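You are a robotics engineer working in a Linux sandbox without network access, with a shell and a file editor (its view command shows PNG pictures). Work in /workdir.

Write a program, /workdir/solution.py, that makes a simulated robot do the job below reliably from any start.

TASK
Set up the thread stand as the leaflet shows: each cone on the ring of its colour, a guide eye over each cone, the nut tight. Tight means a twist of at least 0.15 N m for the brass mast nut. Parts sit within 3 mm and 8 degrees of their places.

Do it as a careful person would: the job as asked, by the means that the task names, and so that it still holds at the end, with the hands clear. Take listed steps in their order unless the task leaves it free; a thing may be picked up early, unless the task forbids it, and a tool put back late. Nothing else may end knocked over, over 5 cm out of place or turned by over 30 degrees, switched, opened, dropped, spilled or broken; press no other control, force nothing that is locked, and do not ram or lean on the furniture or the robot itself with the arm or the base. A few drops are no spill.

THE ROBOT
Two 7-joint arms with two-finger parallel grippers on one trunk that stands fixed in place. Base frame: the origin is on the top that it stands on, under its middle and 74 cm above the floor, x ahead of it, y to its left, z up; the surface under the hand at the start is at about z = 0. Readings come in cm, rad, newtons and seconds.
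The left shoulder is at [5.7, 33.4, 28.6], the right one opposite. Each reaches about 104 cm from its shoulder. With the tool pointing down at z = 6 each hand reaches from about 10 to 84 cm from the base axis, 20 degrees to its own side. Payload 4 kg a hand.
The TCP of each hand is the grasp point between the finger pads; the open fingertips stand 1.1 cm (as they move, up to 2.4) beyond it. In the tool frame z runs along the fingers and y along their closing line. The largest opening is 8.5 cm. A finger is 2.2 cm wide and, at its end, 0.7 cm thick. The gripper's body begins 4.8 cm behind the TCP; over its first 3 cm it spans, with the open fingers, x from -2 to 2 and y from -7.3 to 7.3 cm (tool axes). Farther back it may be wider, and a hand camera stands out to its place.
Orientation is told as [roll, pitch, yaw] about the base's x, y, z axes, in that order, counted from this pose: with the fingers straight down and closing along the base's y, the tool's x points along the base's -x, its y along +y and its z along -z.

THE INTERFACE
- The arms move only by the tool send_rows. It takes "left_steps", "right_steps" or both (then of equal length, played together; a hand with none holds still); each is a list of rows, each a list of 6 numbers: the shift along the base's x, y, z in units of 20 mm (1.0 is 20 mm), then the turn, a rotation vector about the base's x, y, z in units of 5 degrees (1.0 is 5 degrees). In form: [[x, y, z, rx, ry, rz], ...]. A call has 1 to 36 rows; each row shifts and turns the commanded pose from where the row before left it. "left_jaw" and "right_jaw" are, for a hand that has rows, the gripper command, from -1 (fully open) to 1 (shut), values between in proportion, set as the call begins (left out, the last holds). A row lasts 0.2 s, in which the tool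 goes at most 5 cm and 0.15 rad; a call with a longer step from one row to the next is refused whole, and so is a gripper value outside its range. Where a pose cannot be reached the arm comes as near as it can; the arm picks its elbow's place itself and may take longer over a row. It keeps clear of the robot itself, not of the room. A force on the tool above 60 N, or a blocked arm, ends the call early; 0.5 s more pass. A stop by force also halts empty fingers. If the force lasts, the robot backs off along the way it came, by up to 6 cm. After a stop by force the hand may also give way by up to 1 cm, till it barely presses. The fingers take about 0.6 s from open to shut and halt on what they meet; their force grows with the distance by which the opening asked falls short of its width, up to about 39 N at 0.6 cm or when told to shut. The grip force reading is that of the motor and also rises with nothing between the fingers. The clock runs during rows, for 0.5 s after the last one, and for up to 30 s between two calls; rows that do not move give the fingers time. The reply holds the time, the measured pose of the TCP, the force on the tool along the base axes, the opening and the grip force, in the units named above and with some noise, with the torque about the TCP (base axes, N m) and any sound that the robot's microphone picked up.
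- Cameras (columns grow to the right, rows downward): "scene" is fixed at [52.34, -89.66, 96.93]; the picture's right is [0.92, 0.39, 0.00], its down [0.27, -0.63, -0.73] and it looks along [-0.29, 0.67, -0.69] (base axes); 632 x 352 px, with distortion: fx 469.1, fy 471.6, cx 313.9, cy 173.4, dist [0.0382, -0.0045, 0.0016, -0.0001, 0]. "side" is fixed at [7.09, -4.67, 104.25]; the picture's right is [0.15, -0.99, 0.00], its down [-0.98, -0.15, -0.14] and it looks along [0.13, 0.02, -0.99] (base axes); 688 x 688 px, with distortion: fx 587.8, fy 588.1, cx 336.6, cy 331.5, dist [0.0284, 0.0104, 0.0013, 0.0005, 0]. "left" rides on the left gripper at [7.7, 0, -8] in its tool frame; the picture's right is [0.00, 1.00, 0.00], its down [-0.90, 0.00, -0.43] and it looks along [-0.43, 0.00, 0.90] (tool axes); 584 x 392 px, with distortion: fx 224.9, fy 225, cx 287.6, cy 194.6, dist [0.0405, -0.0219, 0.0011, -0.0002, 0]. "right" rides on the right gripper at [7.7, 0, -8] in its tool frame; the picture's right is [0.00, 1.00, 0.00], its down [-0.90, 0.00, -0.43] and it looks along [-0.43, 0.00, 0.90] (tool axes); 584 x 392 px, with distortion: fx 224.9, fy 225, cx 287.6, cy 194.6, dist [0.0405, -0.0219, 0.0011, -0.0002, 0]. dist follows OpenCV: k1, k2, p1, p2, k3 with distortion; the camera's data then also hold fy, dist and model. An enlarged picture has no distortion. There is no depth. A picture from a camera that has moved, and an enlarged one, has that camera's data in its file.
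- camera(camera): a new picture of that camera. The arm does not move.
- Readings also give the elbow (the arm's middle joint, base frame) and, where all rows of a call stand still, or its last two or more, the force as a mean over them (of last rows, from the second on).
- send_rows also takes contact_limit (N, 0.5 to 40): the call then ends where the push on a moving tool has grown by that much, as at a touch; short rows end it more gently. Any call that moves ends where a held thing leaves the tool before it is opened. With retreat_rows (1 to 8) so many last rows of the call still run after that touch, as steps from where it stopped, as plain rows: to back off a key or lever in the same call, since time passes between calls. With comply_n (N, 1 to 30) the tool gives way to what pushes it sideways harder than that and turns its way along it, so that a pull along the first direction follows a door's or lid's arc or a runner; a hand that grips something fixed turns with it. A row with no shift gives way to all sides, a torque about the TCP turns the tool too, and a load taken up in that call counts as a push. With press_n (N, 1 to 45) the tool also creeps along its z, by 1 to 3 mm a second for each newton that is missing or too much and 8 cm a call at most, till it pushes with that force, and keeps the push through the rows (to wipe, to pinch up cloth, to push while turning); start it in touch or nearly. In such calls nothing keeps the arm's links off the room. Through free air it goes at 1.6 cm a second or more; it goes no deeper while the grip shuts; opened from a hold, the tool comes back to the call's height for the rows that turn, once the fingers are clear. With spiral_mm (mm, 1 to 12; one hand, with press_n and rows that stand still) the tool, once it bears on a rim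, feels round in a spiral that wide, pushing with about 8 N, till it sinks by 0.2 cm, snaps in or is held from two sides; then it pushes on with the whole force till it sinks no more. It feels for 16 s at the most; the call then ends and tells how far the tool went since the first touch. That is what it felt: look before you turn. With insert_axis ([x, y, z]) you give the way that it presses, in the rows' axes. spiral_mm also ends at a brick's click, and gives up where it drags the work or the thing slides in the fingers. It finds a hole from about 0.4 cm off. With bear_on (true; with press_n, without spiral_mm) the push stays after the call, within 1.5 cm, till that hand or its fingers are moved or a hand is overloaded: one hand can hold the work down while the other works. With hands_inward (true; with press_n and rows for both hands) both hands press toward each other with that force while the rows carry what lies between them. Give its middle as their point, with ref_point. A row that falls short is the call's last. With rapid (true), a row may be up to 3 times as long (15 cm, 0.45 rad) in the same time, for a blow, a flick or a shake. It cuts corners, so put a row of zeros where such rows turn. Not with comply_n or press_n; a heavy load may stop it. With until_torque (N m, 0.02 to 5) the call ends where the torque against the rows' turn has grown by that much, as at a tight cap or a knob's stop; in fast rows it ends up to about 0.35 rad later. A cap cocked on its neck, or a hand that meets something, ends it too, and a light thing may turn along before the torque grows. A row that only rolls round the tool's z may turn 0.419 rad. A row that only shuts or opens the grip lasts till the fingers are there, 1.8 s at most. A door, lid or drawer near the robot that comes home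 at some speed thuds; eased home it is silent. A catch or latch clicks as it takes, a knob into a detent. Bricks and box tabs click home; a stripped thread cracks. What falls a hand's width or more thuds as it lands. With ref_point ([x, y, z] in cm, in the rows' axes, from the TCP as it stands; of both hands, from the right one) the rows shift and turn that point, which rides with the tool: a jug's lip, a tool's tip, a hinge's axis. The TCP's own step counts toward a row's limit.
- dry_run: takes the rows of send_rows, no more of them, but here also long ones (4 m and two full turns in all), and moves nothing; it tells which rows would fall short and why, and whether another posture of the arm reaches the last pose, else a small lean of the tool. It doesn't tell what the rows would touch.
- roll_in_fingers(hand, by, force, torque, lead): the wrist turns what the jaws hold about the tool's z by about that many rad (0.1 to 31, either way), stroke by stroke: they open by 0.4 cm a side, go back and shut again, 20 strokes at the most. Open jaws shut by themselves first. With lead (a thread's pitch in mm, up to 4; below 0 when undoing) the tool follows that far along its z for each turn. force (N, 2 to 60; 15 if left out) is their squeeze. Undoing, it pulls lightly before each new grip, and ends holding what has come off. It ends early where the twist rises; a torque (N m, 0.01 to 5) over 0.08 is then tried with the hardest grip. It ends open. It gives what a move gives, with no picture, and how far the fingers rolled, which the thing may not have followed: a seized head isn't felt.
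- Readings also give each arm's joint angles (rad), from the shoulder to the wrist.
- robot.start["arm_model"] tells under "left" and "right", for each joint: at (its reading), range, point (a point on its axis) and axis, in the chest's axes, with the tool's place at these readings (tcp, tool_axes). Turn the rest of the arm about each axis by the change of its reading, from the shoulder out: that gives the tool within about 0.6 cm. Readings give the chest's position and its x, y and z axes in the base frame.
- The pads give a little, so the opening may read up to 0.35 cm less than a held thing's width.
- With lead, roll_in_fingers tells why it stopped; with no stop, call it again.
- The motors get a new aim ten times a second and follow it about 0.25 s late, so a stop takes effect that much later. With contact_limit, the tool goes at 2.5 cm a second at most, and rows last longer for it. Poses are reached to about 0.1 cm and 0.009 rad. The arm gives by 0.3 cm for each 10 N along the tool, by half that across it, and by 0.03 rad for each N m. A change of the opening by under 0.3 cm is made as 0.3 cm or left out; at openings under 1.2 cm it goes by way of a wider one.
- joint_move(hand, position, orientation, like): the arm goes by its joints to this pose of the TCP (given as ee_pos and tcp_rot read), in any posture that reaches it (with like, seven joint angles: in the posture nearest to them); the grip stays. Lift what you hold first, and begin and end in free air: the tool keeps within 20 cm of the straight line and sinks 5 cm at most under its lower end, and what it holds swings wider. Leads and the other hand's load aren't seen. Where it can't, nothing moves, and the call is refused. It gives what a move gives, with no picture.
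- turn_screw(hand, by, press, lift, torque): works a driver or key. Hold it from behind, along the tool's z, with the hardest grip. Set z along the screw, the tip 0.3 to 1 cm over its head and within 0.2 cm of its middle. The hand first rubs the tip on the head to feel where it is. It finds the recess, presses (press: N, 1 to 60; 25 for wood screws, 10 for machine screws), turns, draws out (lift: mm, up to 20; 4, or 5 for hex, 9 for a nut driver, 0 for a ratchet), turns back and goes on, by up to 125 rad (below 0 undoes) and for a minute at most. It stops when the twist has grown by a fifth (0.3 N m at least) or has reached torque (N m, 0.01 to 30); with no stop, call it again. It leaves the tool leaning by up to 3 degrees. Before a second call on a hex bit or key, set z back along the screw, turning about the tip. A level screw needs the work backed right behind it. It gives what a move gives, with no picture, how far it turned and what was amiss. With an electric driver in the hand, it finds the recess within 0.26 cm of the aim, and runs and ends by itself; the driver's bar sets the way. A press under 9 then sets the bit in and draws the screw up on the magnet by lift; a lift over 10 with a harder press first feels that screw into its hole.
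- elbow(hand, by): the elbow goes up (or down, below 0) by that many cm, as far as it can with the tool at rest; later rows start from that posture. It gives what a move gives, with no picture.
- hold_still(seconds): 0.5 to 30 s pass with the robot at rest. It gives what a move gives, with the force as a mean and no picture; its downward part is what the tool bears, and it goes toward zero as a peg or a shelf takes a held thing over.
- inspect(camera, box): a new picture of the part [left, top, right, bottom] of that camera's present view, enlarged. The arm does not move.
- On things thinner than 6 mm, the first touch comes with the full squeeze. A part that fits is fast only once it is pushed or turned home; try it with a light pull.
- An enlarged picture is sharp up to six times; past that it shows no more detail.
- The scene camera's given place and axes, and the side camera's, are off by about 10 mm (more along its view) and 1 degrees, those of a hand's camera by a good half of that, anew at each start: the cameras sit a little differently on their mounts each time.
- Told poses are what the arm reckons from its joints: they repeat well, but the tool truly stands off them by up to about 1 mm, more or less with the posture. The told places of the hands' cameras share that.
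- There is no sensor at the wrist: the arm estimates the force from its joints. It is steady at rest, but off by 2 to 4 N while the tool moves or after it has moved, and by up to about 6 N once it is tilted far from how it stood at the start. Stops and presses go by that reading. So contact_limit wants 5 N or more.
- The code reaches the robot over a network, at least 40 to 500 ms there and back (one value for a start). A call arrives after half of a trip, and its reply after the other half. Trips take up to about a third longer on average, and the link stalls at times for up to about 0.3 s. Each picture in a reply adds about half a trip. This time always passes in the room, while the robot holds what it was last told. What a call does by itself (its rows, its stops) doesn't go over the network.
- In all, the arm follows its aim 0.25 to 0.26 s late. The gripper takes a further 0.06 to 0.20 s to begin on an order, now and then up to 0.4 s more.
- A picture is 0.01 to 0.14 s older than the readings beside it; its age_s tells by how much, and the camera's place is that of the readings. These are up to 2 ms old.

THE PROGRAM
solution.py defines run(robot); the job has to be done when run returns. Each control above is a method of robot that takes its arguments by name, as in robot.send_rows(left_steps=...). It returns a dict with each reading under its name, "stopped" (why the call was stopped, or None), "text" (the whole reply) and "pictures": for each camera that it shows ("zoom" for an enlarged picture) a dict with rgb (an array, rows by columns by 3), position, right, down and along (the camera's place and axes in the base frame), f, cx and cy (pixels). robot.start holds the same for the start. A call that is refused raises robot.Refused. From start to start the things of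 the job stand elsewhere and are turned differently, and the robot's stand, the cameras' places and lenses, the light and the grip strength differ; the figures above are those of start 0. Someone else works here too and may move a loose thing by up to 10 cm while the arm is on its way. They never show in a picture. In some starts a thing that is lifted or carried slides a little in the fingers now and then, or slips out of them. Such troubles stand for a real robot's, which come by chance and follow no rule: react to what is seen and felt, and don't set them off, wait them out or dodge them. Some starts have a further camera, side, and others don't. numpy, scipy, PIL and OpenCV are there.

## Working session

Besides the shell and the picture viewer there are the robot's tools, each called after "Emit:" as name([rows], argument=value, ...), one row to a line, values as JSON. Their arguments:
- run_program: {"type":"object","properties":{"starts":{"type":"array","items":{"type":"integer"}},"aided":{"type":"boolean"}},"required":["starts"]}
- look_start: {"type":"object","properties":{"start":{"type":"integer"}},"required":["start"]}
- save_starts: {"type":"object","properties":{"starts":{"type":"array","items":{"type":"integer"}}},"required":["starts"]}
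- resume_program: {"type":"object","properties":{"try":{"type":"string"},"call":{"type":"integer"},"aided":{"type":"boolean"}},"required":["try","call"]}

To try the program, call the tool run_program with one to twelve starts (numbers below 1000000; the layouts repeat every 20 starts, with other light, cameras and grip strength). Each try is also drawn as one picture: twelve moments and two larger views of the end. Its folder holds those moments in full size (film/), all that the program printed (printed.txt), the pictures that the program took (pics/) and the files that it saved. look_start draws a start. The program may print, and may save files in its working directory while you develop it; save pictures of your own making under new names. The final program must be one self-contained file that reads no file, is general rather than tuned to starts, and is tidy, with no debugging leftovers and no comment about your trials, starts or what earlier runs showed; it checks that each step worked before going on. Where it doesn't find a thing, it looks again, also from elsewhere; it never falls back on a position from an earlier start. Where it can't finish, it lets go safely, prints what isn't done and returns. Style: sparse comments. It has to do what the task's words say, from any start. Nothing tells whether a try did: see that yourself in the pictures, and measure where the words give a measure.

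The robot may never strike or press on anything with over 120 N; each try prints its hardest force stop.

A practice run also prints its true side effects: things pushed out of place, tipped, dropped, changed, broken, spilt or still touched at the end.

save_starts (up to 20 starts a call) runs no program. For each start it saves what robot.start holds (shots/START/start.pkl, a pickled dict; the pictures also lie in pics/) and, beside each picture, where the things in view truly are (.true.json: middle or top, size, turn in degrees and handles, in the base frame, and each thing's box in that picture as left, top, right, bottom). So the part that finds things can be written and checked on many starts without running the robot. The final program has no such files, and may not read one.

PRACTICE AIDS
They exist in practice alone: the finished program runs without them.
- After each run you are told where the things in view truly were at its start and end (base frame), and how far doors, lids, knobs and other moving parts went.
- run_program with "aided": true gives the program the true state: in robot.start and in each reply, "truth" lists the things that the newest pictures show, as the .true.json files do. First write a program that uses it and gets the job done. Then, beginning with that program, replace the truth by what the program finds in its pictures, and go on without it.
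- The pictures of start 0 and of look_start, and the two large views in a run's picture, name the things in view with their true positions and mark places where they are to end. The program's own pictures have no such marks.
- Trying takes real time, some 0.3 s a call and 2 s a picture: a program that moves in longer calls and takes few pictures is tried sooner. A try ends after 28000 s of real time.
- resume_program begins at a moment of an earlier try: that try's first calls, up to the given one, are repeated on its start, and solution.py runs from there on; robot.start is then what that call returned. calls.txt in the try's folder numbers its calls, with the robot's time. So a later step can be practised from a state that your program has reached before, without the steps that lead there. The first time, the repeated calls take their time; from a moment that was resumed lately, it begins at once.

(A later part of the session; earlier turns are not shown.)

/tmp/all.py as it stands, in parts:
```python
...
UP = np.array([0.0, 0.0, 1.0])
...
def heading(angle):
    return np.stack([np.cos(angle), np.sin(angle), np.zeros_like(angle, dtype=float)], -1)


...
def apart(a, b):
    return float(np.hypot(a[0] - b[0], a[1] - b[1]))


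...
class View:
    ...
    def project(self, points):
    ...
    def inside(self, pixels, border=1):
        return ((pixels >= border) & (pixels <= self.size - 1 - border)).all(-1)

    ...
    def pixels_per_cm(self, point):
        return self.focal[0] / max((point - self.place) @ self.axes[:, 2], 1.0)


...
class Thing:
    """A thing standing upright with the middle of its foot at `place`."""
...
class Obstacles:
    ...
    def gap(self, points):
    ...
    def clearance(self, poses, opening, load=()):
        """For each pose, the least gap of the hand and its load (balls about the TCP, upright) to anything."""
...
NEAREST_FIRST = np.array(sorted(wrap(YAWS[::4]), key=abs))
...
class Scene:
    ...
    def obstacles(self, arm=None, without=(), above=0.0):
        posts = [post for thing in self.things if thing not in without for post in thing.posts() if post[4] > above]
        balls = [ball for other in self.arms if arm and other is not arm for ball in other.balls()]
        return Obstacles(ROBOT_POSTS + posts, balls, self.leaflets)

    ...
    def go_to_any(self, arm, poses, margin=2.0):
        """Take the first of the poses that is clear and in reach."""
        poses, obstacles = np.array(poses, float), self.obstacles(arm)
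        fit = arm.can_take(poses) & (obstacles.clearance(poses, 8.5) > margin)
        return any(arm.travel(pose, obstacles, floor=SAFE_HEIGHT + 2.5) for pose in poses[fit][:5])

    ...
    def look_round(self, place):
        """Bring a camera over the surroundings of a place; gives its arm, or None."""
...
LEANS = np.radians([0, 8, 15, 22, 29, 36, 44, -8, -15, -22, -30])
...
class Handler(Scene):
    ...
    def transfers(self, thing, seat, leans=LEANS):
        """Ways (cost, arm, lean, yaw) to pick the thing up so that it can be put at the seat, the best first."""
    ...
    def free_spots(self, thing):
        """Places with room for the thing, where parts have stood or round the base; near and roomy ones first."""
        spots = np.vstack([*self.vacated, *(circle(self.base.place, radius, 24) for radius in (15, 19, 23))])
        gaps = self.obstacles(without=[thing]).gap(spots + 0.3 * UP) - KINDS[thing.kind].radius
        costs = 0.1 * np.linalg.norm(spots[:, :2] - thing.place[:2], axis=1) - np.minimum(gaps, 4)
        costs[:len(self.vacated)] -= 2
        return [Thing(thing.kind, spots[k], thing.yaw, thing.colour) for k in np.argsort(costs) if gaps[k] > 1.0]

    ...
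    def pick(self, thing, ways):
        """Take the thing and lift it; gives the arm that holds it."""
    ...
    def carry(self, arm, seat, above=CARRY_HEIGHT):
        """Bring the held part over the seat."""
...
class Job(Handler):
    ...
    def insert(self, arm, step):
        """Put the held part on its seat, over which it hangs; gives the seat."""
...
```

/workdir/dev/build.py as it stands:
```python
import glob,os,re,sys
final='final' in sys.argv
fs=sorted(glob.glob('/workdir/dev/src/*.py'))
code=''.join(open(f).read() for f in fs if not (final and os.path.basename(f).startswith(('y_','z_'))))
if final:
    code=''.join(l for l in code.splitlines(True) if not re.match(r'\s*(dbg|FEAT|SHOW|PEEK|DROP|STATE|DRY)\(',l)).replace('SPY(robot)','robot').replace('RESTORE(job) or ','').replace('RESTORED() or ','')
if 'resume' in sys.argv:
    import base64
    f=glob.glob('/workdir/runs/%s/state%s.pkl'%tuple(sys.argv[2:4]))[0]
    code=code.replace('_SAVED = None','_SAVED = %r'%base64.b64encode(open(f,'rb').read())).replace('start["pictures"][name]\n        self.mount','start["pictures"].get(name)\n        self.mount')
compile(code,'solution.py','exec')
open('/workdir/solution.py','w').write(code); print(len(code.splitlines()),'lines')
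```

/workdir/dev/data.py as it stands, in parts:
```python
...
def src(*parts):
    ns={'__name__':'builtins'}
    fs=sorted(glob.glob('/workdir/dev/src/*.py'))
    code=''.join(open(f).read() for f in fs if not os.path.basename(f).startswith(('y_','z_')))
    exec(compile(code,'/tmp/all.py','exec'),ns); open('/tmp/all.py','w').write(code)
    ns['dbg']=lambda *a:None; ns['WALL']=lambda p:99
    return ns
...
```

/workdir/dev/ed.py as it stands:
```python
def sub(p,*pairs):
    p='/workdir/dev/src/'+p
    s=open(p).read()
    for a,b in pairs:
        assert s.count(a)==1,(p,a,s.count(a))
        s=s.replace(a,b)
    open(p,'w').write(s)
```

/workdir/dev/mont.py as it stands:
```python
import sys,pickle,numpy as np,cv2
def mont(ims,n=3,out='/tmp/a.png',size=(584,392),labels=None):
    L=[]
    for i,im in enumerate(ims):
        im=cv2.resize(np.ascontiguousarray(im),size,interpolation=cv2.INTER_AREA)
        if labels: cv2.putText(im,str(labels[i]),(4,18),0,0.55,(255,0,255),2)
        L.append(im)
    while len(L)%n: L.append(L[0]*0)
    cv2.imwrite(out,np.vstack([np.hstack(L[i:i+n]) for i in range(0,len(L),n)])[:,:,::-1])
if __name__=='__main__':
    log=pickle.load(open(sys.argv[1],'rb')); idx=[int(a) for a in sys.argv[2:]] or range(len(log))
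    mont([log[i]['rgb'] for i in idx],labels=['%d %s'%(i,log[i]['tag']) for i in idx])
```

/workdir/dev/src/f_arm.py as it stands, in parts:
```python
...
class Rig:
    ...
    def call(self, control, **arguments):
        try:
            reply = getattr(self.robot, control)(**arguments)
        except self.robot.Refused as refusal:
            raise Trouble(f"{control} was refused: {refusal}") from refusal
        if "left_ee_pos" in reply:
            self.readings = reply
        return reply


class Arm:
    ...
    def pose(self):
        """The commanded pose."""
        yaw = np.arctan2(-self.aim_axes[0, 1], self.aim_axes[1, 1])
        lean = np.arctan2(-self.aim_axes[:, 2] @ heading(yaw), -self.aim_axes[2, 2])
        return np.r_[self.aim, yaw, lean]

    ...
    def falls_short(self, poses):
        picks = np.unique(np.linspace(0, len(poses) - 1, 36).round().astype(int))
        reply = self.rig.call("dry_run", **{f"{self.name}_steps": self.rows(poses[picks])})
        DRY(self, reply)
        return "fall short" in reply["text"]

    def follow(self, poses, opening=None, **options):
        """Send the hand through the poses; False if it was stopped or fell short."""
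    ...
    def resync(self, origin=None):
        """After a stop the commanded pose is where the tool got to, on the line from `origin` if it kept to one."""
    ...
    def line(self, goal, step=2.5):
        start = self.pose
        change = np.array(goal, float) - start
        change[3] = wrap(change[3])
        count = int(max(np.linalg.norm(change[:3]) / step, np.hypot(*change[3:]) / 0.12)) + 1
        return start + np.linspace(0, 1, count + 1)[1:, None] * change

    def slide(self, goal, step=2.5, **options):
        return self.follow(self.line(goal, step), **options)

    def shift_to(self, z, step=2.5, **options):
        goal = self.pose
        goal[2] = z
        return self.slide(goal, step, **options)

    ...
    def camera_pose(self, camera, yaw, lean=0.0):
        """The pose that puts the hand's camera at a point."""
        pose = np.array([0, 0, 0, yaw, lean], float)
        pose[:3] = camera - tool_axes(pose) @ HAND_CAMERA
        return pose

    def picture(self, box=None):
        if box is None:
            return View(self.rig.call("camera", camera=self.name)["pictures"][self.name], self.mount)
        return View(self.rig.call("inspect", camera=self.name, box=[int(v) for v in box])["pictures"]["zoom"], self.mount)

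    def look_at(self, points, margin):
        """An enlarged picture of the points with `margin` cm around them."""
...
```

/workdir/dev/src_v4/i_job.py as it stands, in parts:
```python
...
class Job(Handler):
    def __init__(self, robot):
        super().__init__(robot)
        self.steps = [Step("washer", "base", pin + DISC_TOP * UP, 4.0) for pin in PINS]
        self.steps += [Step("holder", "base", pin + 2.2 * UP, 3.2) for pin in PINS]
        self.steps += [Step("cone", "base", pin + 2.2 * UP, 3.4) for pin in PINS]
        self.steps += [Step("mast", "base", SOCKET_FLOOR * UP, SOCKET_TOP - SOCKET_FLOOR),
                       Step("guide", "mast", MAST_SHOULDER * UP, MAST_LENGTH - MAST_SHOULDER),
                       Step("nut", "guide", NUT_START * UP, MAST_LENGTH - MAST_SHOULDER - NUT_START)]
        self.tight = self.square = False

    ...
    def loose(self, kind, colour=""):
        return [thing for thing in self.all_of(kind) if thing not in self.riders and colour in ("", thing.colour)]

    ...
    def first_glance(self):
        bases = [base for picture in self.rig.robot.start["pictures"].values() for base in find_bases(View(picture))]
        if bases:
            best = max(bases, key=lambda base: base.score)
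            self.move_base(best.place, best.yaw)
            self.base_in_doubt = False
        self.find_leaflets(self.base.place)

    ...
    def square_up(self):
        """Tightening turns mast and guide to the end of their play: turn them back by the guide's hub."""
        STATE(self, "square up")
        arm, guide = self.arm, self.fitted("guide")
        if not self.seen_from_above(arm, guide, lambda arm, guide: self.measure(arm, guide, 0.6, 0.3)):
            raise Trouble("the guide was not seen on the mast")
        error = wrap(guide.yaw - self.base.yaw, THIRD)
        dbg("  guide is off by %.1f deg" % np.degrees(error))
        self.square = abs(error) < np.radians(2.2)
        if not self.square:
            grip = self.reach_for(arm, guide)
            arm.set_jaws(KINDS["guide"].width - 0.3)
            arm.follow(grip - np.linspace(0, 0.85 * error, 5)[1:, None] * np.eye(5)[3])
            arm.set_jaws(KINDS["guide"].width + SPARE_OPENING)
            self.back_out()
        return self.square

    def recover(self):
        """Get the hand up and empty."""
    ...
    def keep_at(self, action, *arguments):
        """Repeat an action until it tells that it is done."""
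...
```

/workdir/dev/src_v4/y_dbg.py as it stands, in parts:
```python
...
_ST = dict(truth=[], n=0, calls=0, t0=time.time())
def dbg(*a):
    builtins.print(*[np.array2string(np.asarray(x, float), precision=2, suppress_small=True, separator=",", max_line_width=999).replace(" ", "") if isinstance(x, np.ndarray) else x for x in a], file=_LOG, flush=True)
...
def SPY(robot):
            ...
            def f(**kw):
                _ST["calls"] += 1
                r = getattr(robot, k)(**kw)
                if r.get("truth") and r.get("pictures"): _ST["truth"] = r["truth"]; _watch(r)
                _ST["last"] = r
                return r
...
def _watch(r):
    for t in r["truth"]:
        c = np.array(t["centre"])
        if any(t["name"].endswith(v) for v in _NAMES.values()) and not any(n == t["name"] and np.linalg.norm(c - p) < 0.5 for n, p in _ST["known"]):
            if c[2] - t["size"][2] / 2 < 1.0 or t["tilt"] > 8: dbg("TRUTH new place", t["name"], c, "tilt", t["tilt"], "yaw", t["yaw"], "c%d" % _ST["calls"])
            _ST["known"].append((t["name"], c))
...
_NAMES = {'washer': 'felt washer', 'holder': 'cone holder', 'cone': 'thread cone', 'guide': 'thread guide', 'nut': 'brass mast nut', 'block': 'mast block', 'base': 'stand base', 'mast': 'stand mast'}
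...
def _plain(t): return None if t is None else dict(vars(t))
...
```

```bash
cd /workdir; for f in runs/01[3-9]*/dbg.txt runs/02*/dbg.txt; do r=$(basename $(dirname $f)); grep -A12 "^DROP" $f | awk -v r=$r '/^DROP/{k=$2; p=$3; n=1} /TRUTH new/&&n{print r,k,p,$0; n=0} /TROUBLE/&&n{print r,k,p,"-"; n=0}' ; done | sed 's/TRUTH new place//' | sort -k2,2 | cut -c1-130; ls -d runs/01[3-9]* runs/02* | wc -l
```

```text
014_start14 cone [32.85,-28.29,20.46] -
014_start6 cone [38.03,8.31,11.68] -
016_start202 cone [46.79,-3.86,11.61]  red thread cone [47.3,-3.4,5.] tilt 0 yaw -120.0 c265
016_start205 cone [49.56,16.41,21.76]  blue thread cone [49.9,15.9,5.1] tilt 3 yaw -12.0 c321
016_start214 cone [40.79,-2.42,12.19]  yellow thread cone [41.8,-2.3,5.] tilt 0 yaw -104.0 c238
016_start218 cone [43.58,-4.84,25.59] -
018_start241 cone [45.93,4.08,12.72]  yellow thread cone [45.4,3.1,5.] tilt 0 yaw 47.0 c303
018_start241 cone [46.21,4.23,12.65] -
019_start269 cone [33.32,22.92,12.68] -
019_start274 cone [32.79,-28.24,12.62]  red thread cone [32.9,-29.,5.] tilt 0 yaw -83.0 c216
021_start324 cone [30.31,0.45,22.87]  yellow thread cone [36.5,10.,2.4] tilt 95 yaw -60.0 c258
021_start326 cone [32.48,78.37,12.84] -
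021_start329 cone [36.64,15.42,12.61]  blue thread cone [43.7,16.,2.4] tilt 96 yaw 67.0 c226
021_start330 cone [28.22,-12.07,23.66]  red thread cone [44.7,-16.7,2.6] tilt 93 yaw -171.0 c336
016_start214 guide [35.44,-38.72,16.85]  thread guide [31.4,-42.2,0.8] tilt 0 yaw 133.0 c361
016_start219 guide [26.25,-43.41,6.87] -
016_start219 guide [26.27,-43.71,11.24] -
019_start264 guide [30.32,-28.09,7.83]  thread guide [28.6,-34.3,0.8] tilt 0 yaw -85.0 c314
019_start274 guide [11.71,-45.65,7.24] -
021_start322 guide [34.91,-22.29,5.93] -
021_start326 guide [29.27,21.04,7.45] -
017_start236 holder [19.16,-17.44,17.04]  cone holder [1.7,-15.9,1.8] tilt 97 yaw 90.0 c234
021_start330 holder [34.63,-20.,9.06]  cone holder [36.,-23.2,1.7] tilt 0 yaw 109.0 c194
021_start331 holder [35.82,2.64,12.18] -
014_start4 washer [13.5,11.43,5.75] -
014_start7 washer [25.76,13.67,5.73] -
014_start9 washer [22.67,8.5,16.41] -
015_start0 washer [24.76,34.66,5.91] -
016_start202 washer [26.06,11.28,15.78] -
016_start204 washer [13.48,11.29,5.08] -
016_start205 washer [30.23,40.54,15.91] -
016_start205 washer [35.42,15.73,15.76] -
016_start211 washer [14.36,23.05,5.86] -
016_start219 washer [1.3,-16.42,31.83] -
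017_start223 washer [28.19,25.46,15.78] -
017_start229 washer [34.13,13.14,7.96] -
017_start236 washer [6.3,21.15,4.51] -
018_start223 washer [21.42,1.42,6.06] -
020_start293 washer [15.18,4.63,8.99] -
020_start298 washer [27.86,0.32,5.58] -
021_start320 washer [14.74,11.89,25.34] -
021_start326 washer [28.26,51.07,9.74] -
021_start330 washer [19.07,-0.86,9.14] -
021_start330 washer [36.61,16.89,14.72] -
84
```

```bash
cd /workdir; for s in 324 329 330 331; do grep -A6 "^DROP \(cone\|holder\)" runs/021_start$s/dbg.txt | grep picture; grep -A14 "^DROP \(cone\|holder\)" runs/021_start$s/dbg.txt | grep "picture #"; done; awk '/^DROP holder/{f=1} f' runs/021_start331/dbg.txt | grep -v "move " | cut -c1-160 | head -24; cat dev/show.py
```

```text
  picture #93
  picture #94
  picture #75
  picture #75
  picture #76
  picture #62
  picture #62
  picture #63
  picture #115
  picture #116
  picture #66
  picture #67
  picture #66
  picture #67
DROP holder [35.82,2.64,12.18] ght_elbow: [29.09, -21.61, 61.9]
right joints allow a turn about the tool's z of: [4.887, -3.142]
chest position: [0.0, -0.01, 28.6]
chest axes: [[1.0, 0.0, 0.0], [0.0, 1.0, 0.0], [0.0, 0.0, 1.0]]
stopped in row 6 (right hand): the held thing left the tool; the commanded pose is now the measured one
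  picture #66
  picture #67
TROUBLE the holder slipped out of the fingers
STEP holder 259.6 c229 real 288
  fit holder  [37.41,-1.55,0.] yaw 0.000 match 0.35 #68 c238 true-err [0.11, -0.65, -1.4]
  fit holder  [30.81,10.66,2.17] yaw -0.430 match 0.16 #69 c241 true-err [-5.29, 6.86, -0.03]
  fit holder  [27.2,2.47,2.8] yaw -0.430 match 0.21 #70 c242 true-err [-8.9, -1.33, 0.6]
lookout left 31 18
  fit holder  [37.6,-1.53,0.] yaw 0.000 match 0.72 #71 c253 true-err [0.3, -0.63, -1.4]
pick holder [10.24,-19.41,0.] left [15.,15.] cost 4.6
  fit holder  [10.32,-19.38,0.] yaw 0.000 match 0.97 #72 c256 true-err [-0.08, 0.02, 0.0]
  fit holder  [10.33,-19.35,0.] yaw 0.000 match 0.99 #73 c259 true-err [-0.07, 0.05, 0.0]
  gripped 3.52 20.6
  hold holder [0.05,0.09,-0.04] [0.16,3.77,0.] sq 3.55 match 0.95 #74 c263 true-err [-0.03, 0.04, -0.04]
    let down [7.48,10.49,13.5,13.5,10.5,7.5,4.5,4.5,4.5,7.5,8.5,8.5,8.5,8.5,8.5,8.5,6.9]
  fit base  [31.12,5.96,-0.04] yaw -0.430 match 0.96 #75 c266 true-err [-0.08, -0.04, -0.04] 0.4
  hold holder [0.,0.05,-0.03] [2.99,8.86,0.] sq 3.55 match 0.97 #76 c267 true-err [-0.12, 0.05, -0.05]
  fit base  [31.1,5.97,-0.03] yaw -0.430 match 0.97 #77 c270 true-err [-0.1, -0.03, -0.03] 0.4
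  hold holder [0.03,-0.01,0.04] [-1.46,-9.82,-0.] sq 3.55 match 0.95 #78 c271 true-err [-0.07, 0.07, -0.02]
import sys,glob,cv2; sys.path.insert(0,'/workdir/dev')
from mont import mont
d=sorted(glob.glob('/workdir/runs/'+sys.argv[1]+'*'),key=len)[0]
fs=[f for n in sys.argv[2:] for f in sorted(glob.glob(d+'/fit%03d?.jpg'%int(n)))]
mont([cv2.imread(f)[:,:,::-1] for f in fs],labels=[f[-8:-4] for f in fs],n=min(len(fs),4 if len(fs)>9 else 3),size=(438,294) if len(fs)>9 else (584,392))
```

```bash
cd /workdir; python3 - <<'E'
import sys,glob,cv2; sys.path.insert(0,'dev')
from mont import mont
fs=['runs/021_start324/fit093a.jpg','runs/021_start324/fit094a.jpg','runs/021_start329/fit075a.jpg','runs/021_start330/fit115a.jpg','runs/021_start331/fit066a.jpg','runs/021_start331/fit071a.jpg']
mont([cv2.imread(f)[:,:,::-1] for f in fs],labels=[f[14:17]+f[-8:-4] for f in fs],n=3,size=(584,392))
E
ls runs/021_start329/pics | sed -n '1,3p;300,306p'; ls runs/021_start329/pics | wc -l
```

```text
000_left.json
000_left.png
000_right.json
1152_zoom.png
1153_zoom.json
1153_zoom.png
1156_zoom.json
1156_zoom.png
1157_zoom.json
1157_zoom.png
1470
```

View /tmp/a.png

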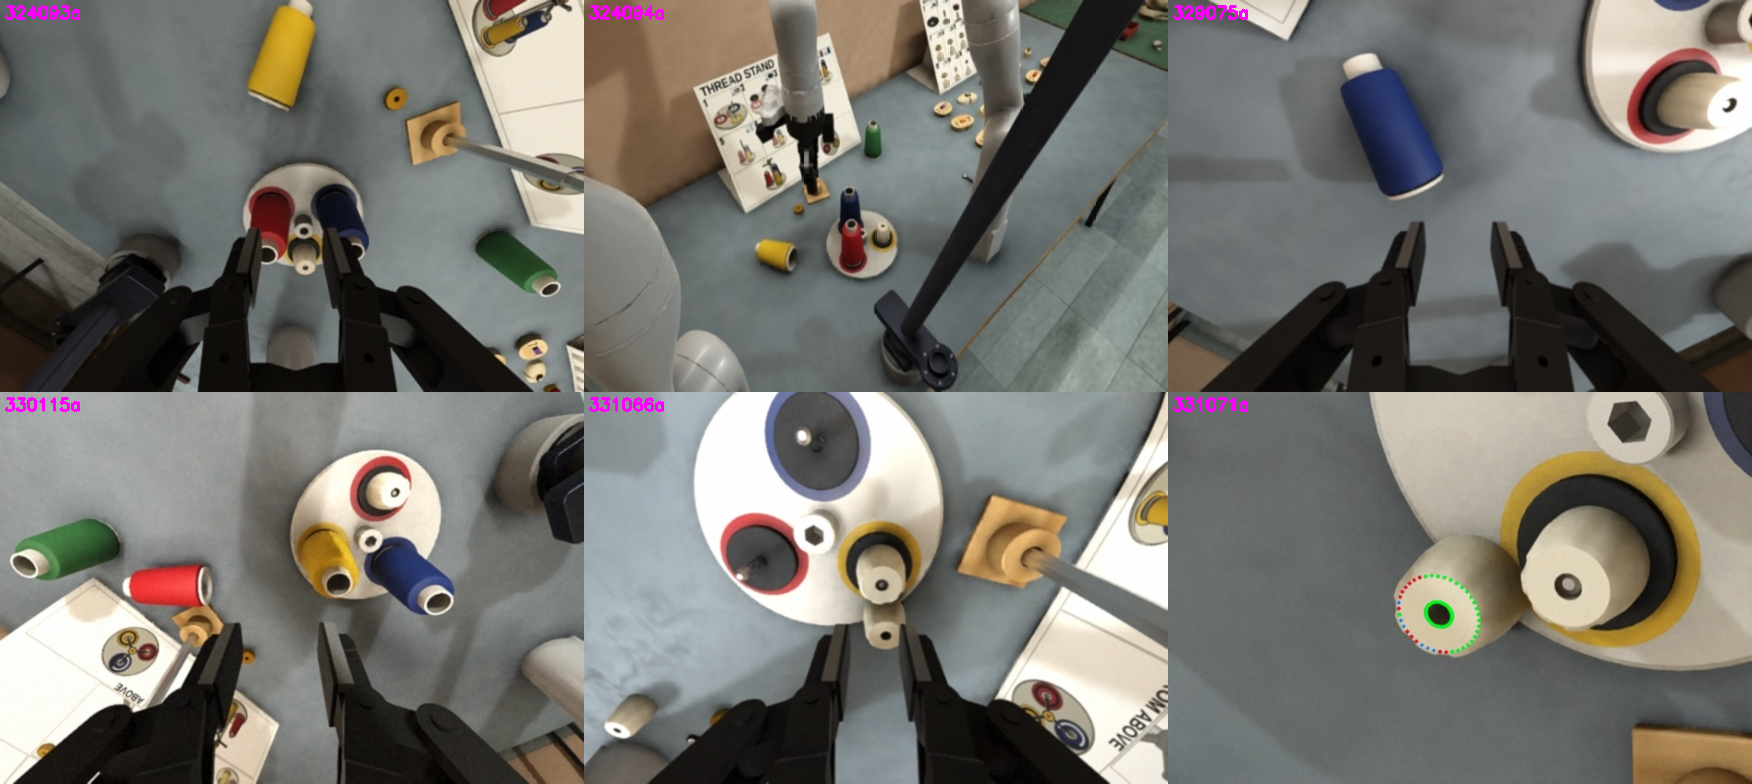

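```bash
cd /workdir; cat dev/mont.py; ls runs/017_start236/pics | sed -n '1,8p'; cat runs/017_start236/pics/$(ls runs/017_start236/pics | grep zoom.json | head -1); grep -A8 "^DROP holder" runs/017_start236/dbg.txt | cut -c1-150; cat > dev/fallen_data.py <<'E'
import json,glob,cv2,numpy as np,re,os
def pics(run,lo=0,hi=99999):
    for f in sorted(glob.glob('/workdir/runs/%s/pics/*.json'%run),key=lambda f:int(os.path.basename(f).split('_')[0])):
        n=int(os.path.basename(f).split('_')[0])
        if lo<=n<=hi and not f.endswith('true.json'): yield n,f
def load(f):
    d=json.load(open(f)); d['rgb']=cv2.imread(f[:-5]+'.png')[:,:,::-1]; return d
E
```

```text
import sys,pickle,numpy as np,cv2
def mont(ims,n=3,out='/tmp/a.png',size=(584,392),labels=None):
    L=[]
    for i,im in enumerate(ims):
        im=cv2.resize(np.ascontiguousarray(im),size,interpolation=cv2.INTER_AREA)
        if labels: cv2.putText(im,str(labels[i]),(4,18),0,0.55,(255,0,255),2)
        L.append(im)
    while len(L)%n: L.append(L[0]*0)
    cv2.imwrite(out,np.vstack([np.hstack(L[i:i+n]) for i in range(0,len(L),n)])[:,:,::-1])
if __name__=='__main__':
    log=pickle.load(open(sys.argv[1],'rb')); idx=[int(a) for a in sys.argv[2:]] or range(len(log))
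    mont([log[i]['rgb'] for i in idx],labels=['%d %s'%(i,log[i]['tag']) for i in idx])
000_left.json
000_left.png
000_right.json
000_right.png
000_scene.json
000_scene.png
000_side.json
000_side.png
{"position": [28.33, 19.79, 33.0], "right": [0.1252, 0.9922, -0.0012], "down": [0.8956, -0.1126, 0.4304], "along": [0.4269, -0.0549, -0.9027], "f": 339.8, "cx": 411.8, "cy": 300.9, "age_s": 0.041}DROP holder [19.16,-17.44,17.04] 
right_elbow: [4.59, -33.0, 70.6]
left joints allow a turn about the tool's z of: [4.014, -3.491]
chest position: [0.01, -0.0, 28.59]
chest axes: [[1.0, 0.0, 0.0], [0.0, 1.0, 0.0], [0.0, 0.0, 1.0]]
stopped in row 1 (left hand): the held thing left the tool; the commanded pose is now the measured one
TRUTH new place cone holder [1.7,-15.9,1.8] tilt 97 yaw 90.0 c234
  picture #82
TRUTH new place cone holder [1.7,-12.7,1.8] tilt 97 yaw 102.0 c235
```

```bash
cd /workdir; ls runs/017_start236/pics | grep -v json | sort -n | awk -F_ '$1>230 && $1<262' | tr '\n' ' '; ls runs/017_start236/pics | grep true | head -3; python3 - <<'E'
import sys; sys.path.insert(0,'dev')
from data import *; from fallen_data import *; from mont import mont
S=src(); ims=[];lab=[]
for run,p,lo in (('017_start236',[1.7,-12.7,1.8],236),('021_start329',[43.5,15.8,2.4],227),('021_start330',[45.4,-16.6,2.4],338)):
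    best=[]
    for n,f in pics(run,lo,lo+140):
        d=load(f); v=S['View'](d); px=v.project(np.array(p))
        if v.inside(px,60): best.append((v.pixels_per_cm(np.array(p)),n,px,d['rgb']))
    best.sort(key=lambda b:-b[0])
    for s,n,px,rgb in best[:2]:
        h=int(7*s); M=np.float32([[1,0,h*1.5-px[0]],[0,1,h-px[1]]]); ims.append(cv2.warpAffine(np.ascontiguousarray(rgb),M,(3*h,2*h))); lab.append('%s %d'%(run[-3:],n))
mont(ims,labels=lab)
E
```

```text
232_zoom.png 238_zoom.png 241_zoom.png 242_zoom.png 245_zoom.png 246_zoom.png 252_zoom.png 255_zoom.png 258_zoom.png 
```

View /tmp/a.png

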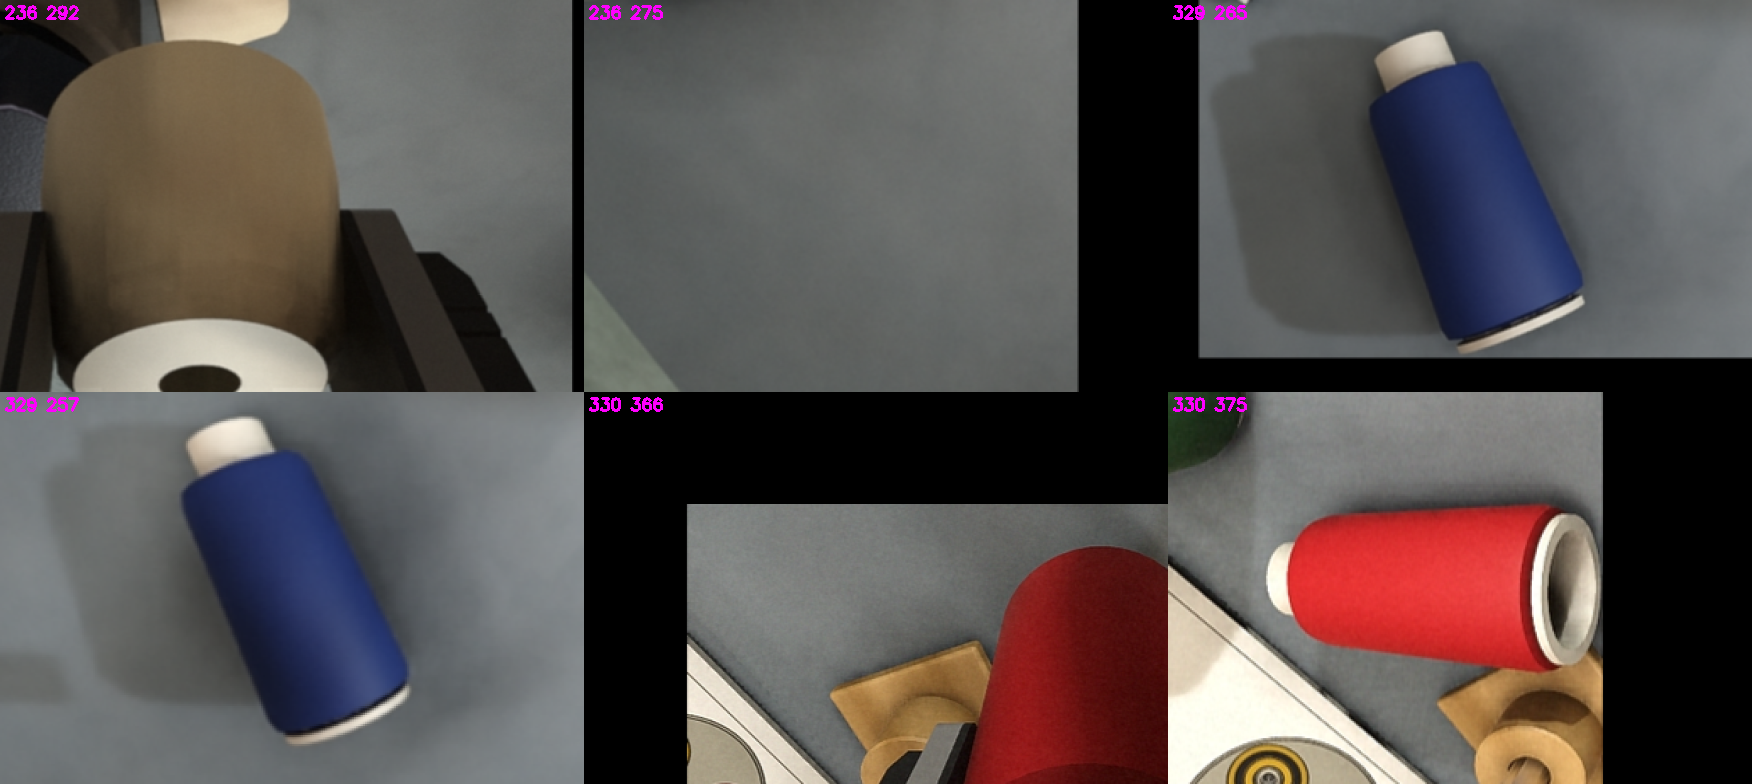

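```bash
cd /workdir/dev; cat > src/z_exp.py <<'E'


def _pack(v): return dict({k: x for k, x in vars(v).items() if k != "rgb"}, png=cv2.imencode(".png", v.rgb.round().clip(0, 255).astype(np.uint8))[1])
def _drop(job, rng, kind, where):
    things = job.loose(kind); things = [t for t in things if t.colour != "green"]
    thing = things[0]
    if where == "table":
        spots = job.free_spots(thing); gaps = job.obstacles(without=[thing]).gap(np.array([s.place for s in spots]) + 0.3 * UP)
        spots = [s for s, g in zip(spots, gaps) if g > 5] or spots
    else:
        r = rng.uniform(*{"base": (2, 7), "edge": (8, 10.5)}[where])
        spots = [Thing(kind, job.base.place + r * heading(a) + 5.5 * UP) for a in rng.uniform(0, 7, 6)]
    first = {"washer": 0, "holder": -0.38, "cone": 0}[kind] * (where == "table")
    for spot in spots[:8]:
        ways = job.transfers(thing, spot, LEANS[np.abs(LEANS - first) < 0.02]) or job.transfers(thing, spot)
        if ways: break
    arm = job.pick(thing, ways)
    job.carry(arm, spot, 7 if where == "table" else rng.uniform(1, 4))
    if where == "table":
        for lean in (1.0, 0.8, -0.8):
            goal = arm.pose; goal[4] = lean; goal[2] -= 3
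            if not arm.falls_short(arm.line(goal)) and job.obstacles(arm, [thing]).clearance(arm.line(goal), 8.5).min() > 0.5:
                arm.slide(goal); break
    at = arm.place
    job.held = None; job.things.remove(thing)
    goal = arm.pose; goal[:3] += 0.8 * heading(rng.uniform(0, 7))
    arm.follow([goal, goal, goal], 8.5); arm.resync(); arm.shift_to(25); job.way_out = 0
    job.rig.call("hold_still", seconds=3)
    return thing, at
def run(robot):
    job = Job(SPY(robot)); job.first_glance(); job.keep_at(job.get_ready); job.scanned = []
    rng = np.random.default_rng(int(abs(robot.start["left_ee_pos"][0]) * 100)); log = []
    job.keep_at(job.fit_part, job.steps[0])
    for kind, where in [("washer", "base"), ("washer", "edge"), ("holder", "base"), ("holder", "table"), ("holder", "table"), ("cone", "table"), ("cone", "base"), ("cone", "table")]:
        try:
            job.recover()
            before = [t["centre"] for t in _ST["first"] + _ST["truth"]] + [e["true"]["centre"] for e in log]
            thing, at = _drop(job, rng, kind, where)
            arm = job.look_round(at); full = arm.picture()
            new = [t for t in _ST["truth"] if t["name"].endswith(_NAMES[kind]) and t["name"].startswith(thing.colour) and all(np.linalg.norm(np.subtract(t["centre"], c)) > 0.3 for c in before)]
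            dbg("dropped", kind, where, at, new)
            if not new: continue
            true = min(new, key=lambda t: apart(t["centre"], at)); c = np.array(true["centre"]); near = []
            for side in (-1, 1):
                poses = [arm.camera_pose(c * [1, 1, 0] + 27 * UP + 7 * side * heading(0.7), yaw) for yaw in arm.pose[3] + NEAREST_FIRST]
                if job.go_to_any(arm, poses, 1.5):
                    near.append(_pack(arm.look_at(c, 8)))
            log.append(dict(kind=kind, colour=thing.colour, at=at, true=true, truth=_ST["truth"], full=_pack(full), near=near, things=[_plain(t) for t in job.things], leaflets=job.leaflets))
            job.things.append(Thing("block" if c[2] < 2.2 else "cone", c * [1, 1, 0], colour="green"))
            pickle.dump(log, open("fallen.pkl", "wb"))
        except Exception as e:
            dbg("EXC", traceback.format_exc()[-400:])
E
python3 - <<'E'
from ed import sub
sub('i_job.py',
('''        self.square = abs(error) < np.radians(2.2)
        if not self.square:
''','''        self.square = abs(error) < np.radians(5.0 if self.turned_back else 2.2)
        if not self.square:
            self.turned_back = True
'''),
('self.tight = self.square = False','self.tight = self.square = self.turned_back = False'))
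E
cd ..; python3 dev/build.py
```

```text
1855 lines
```

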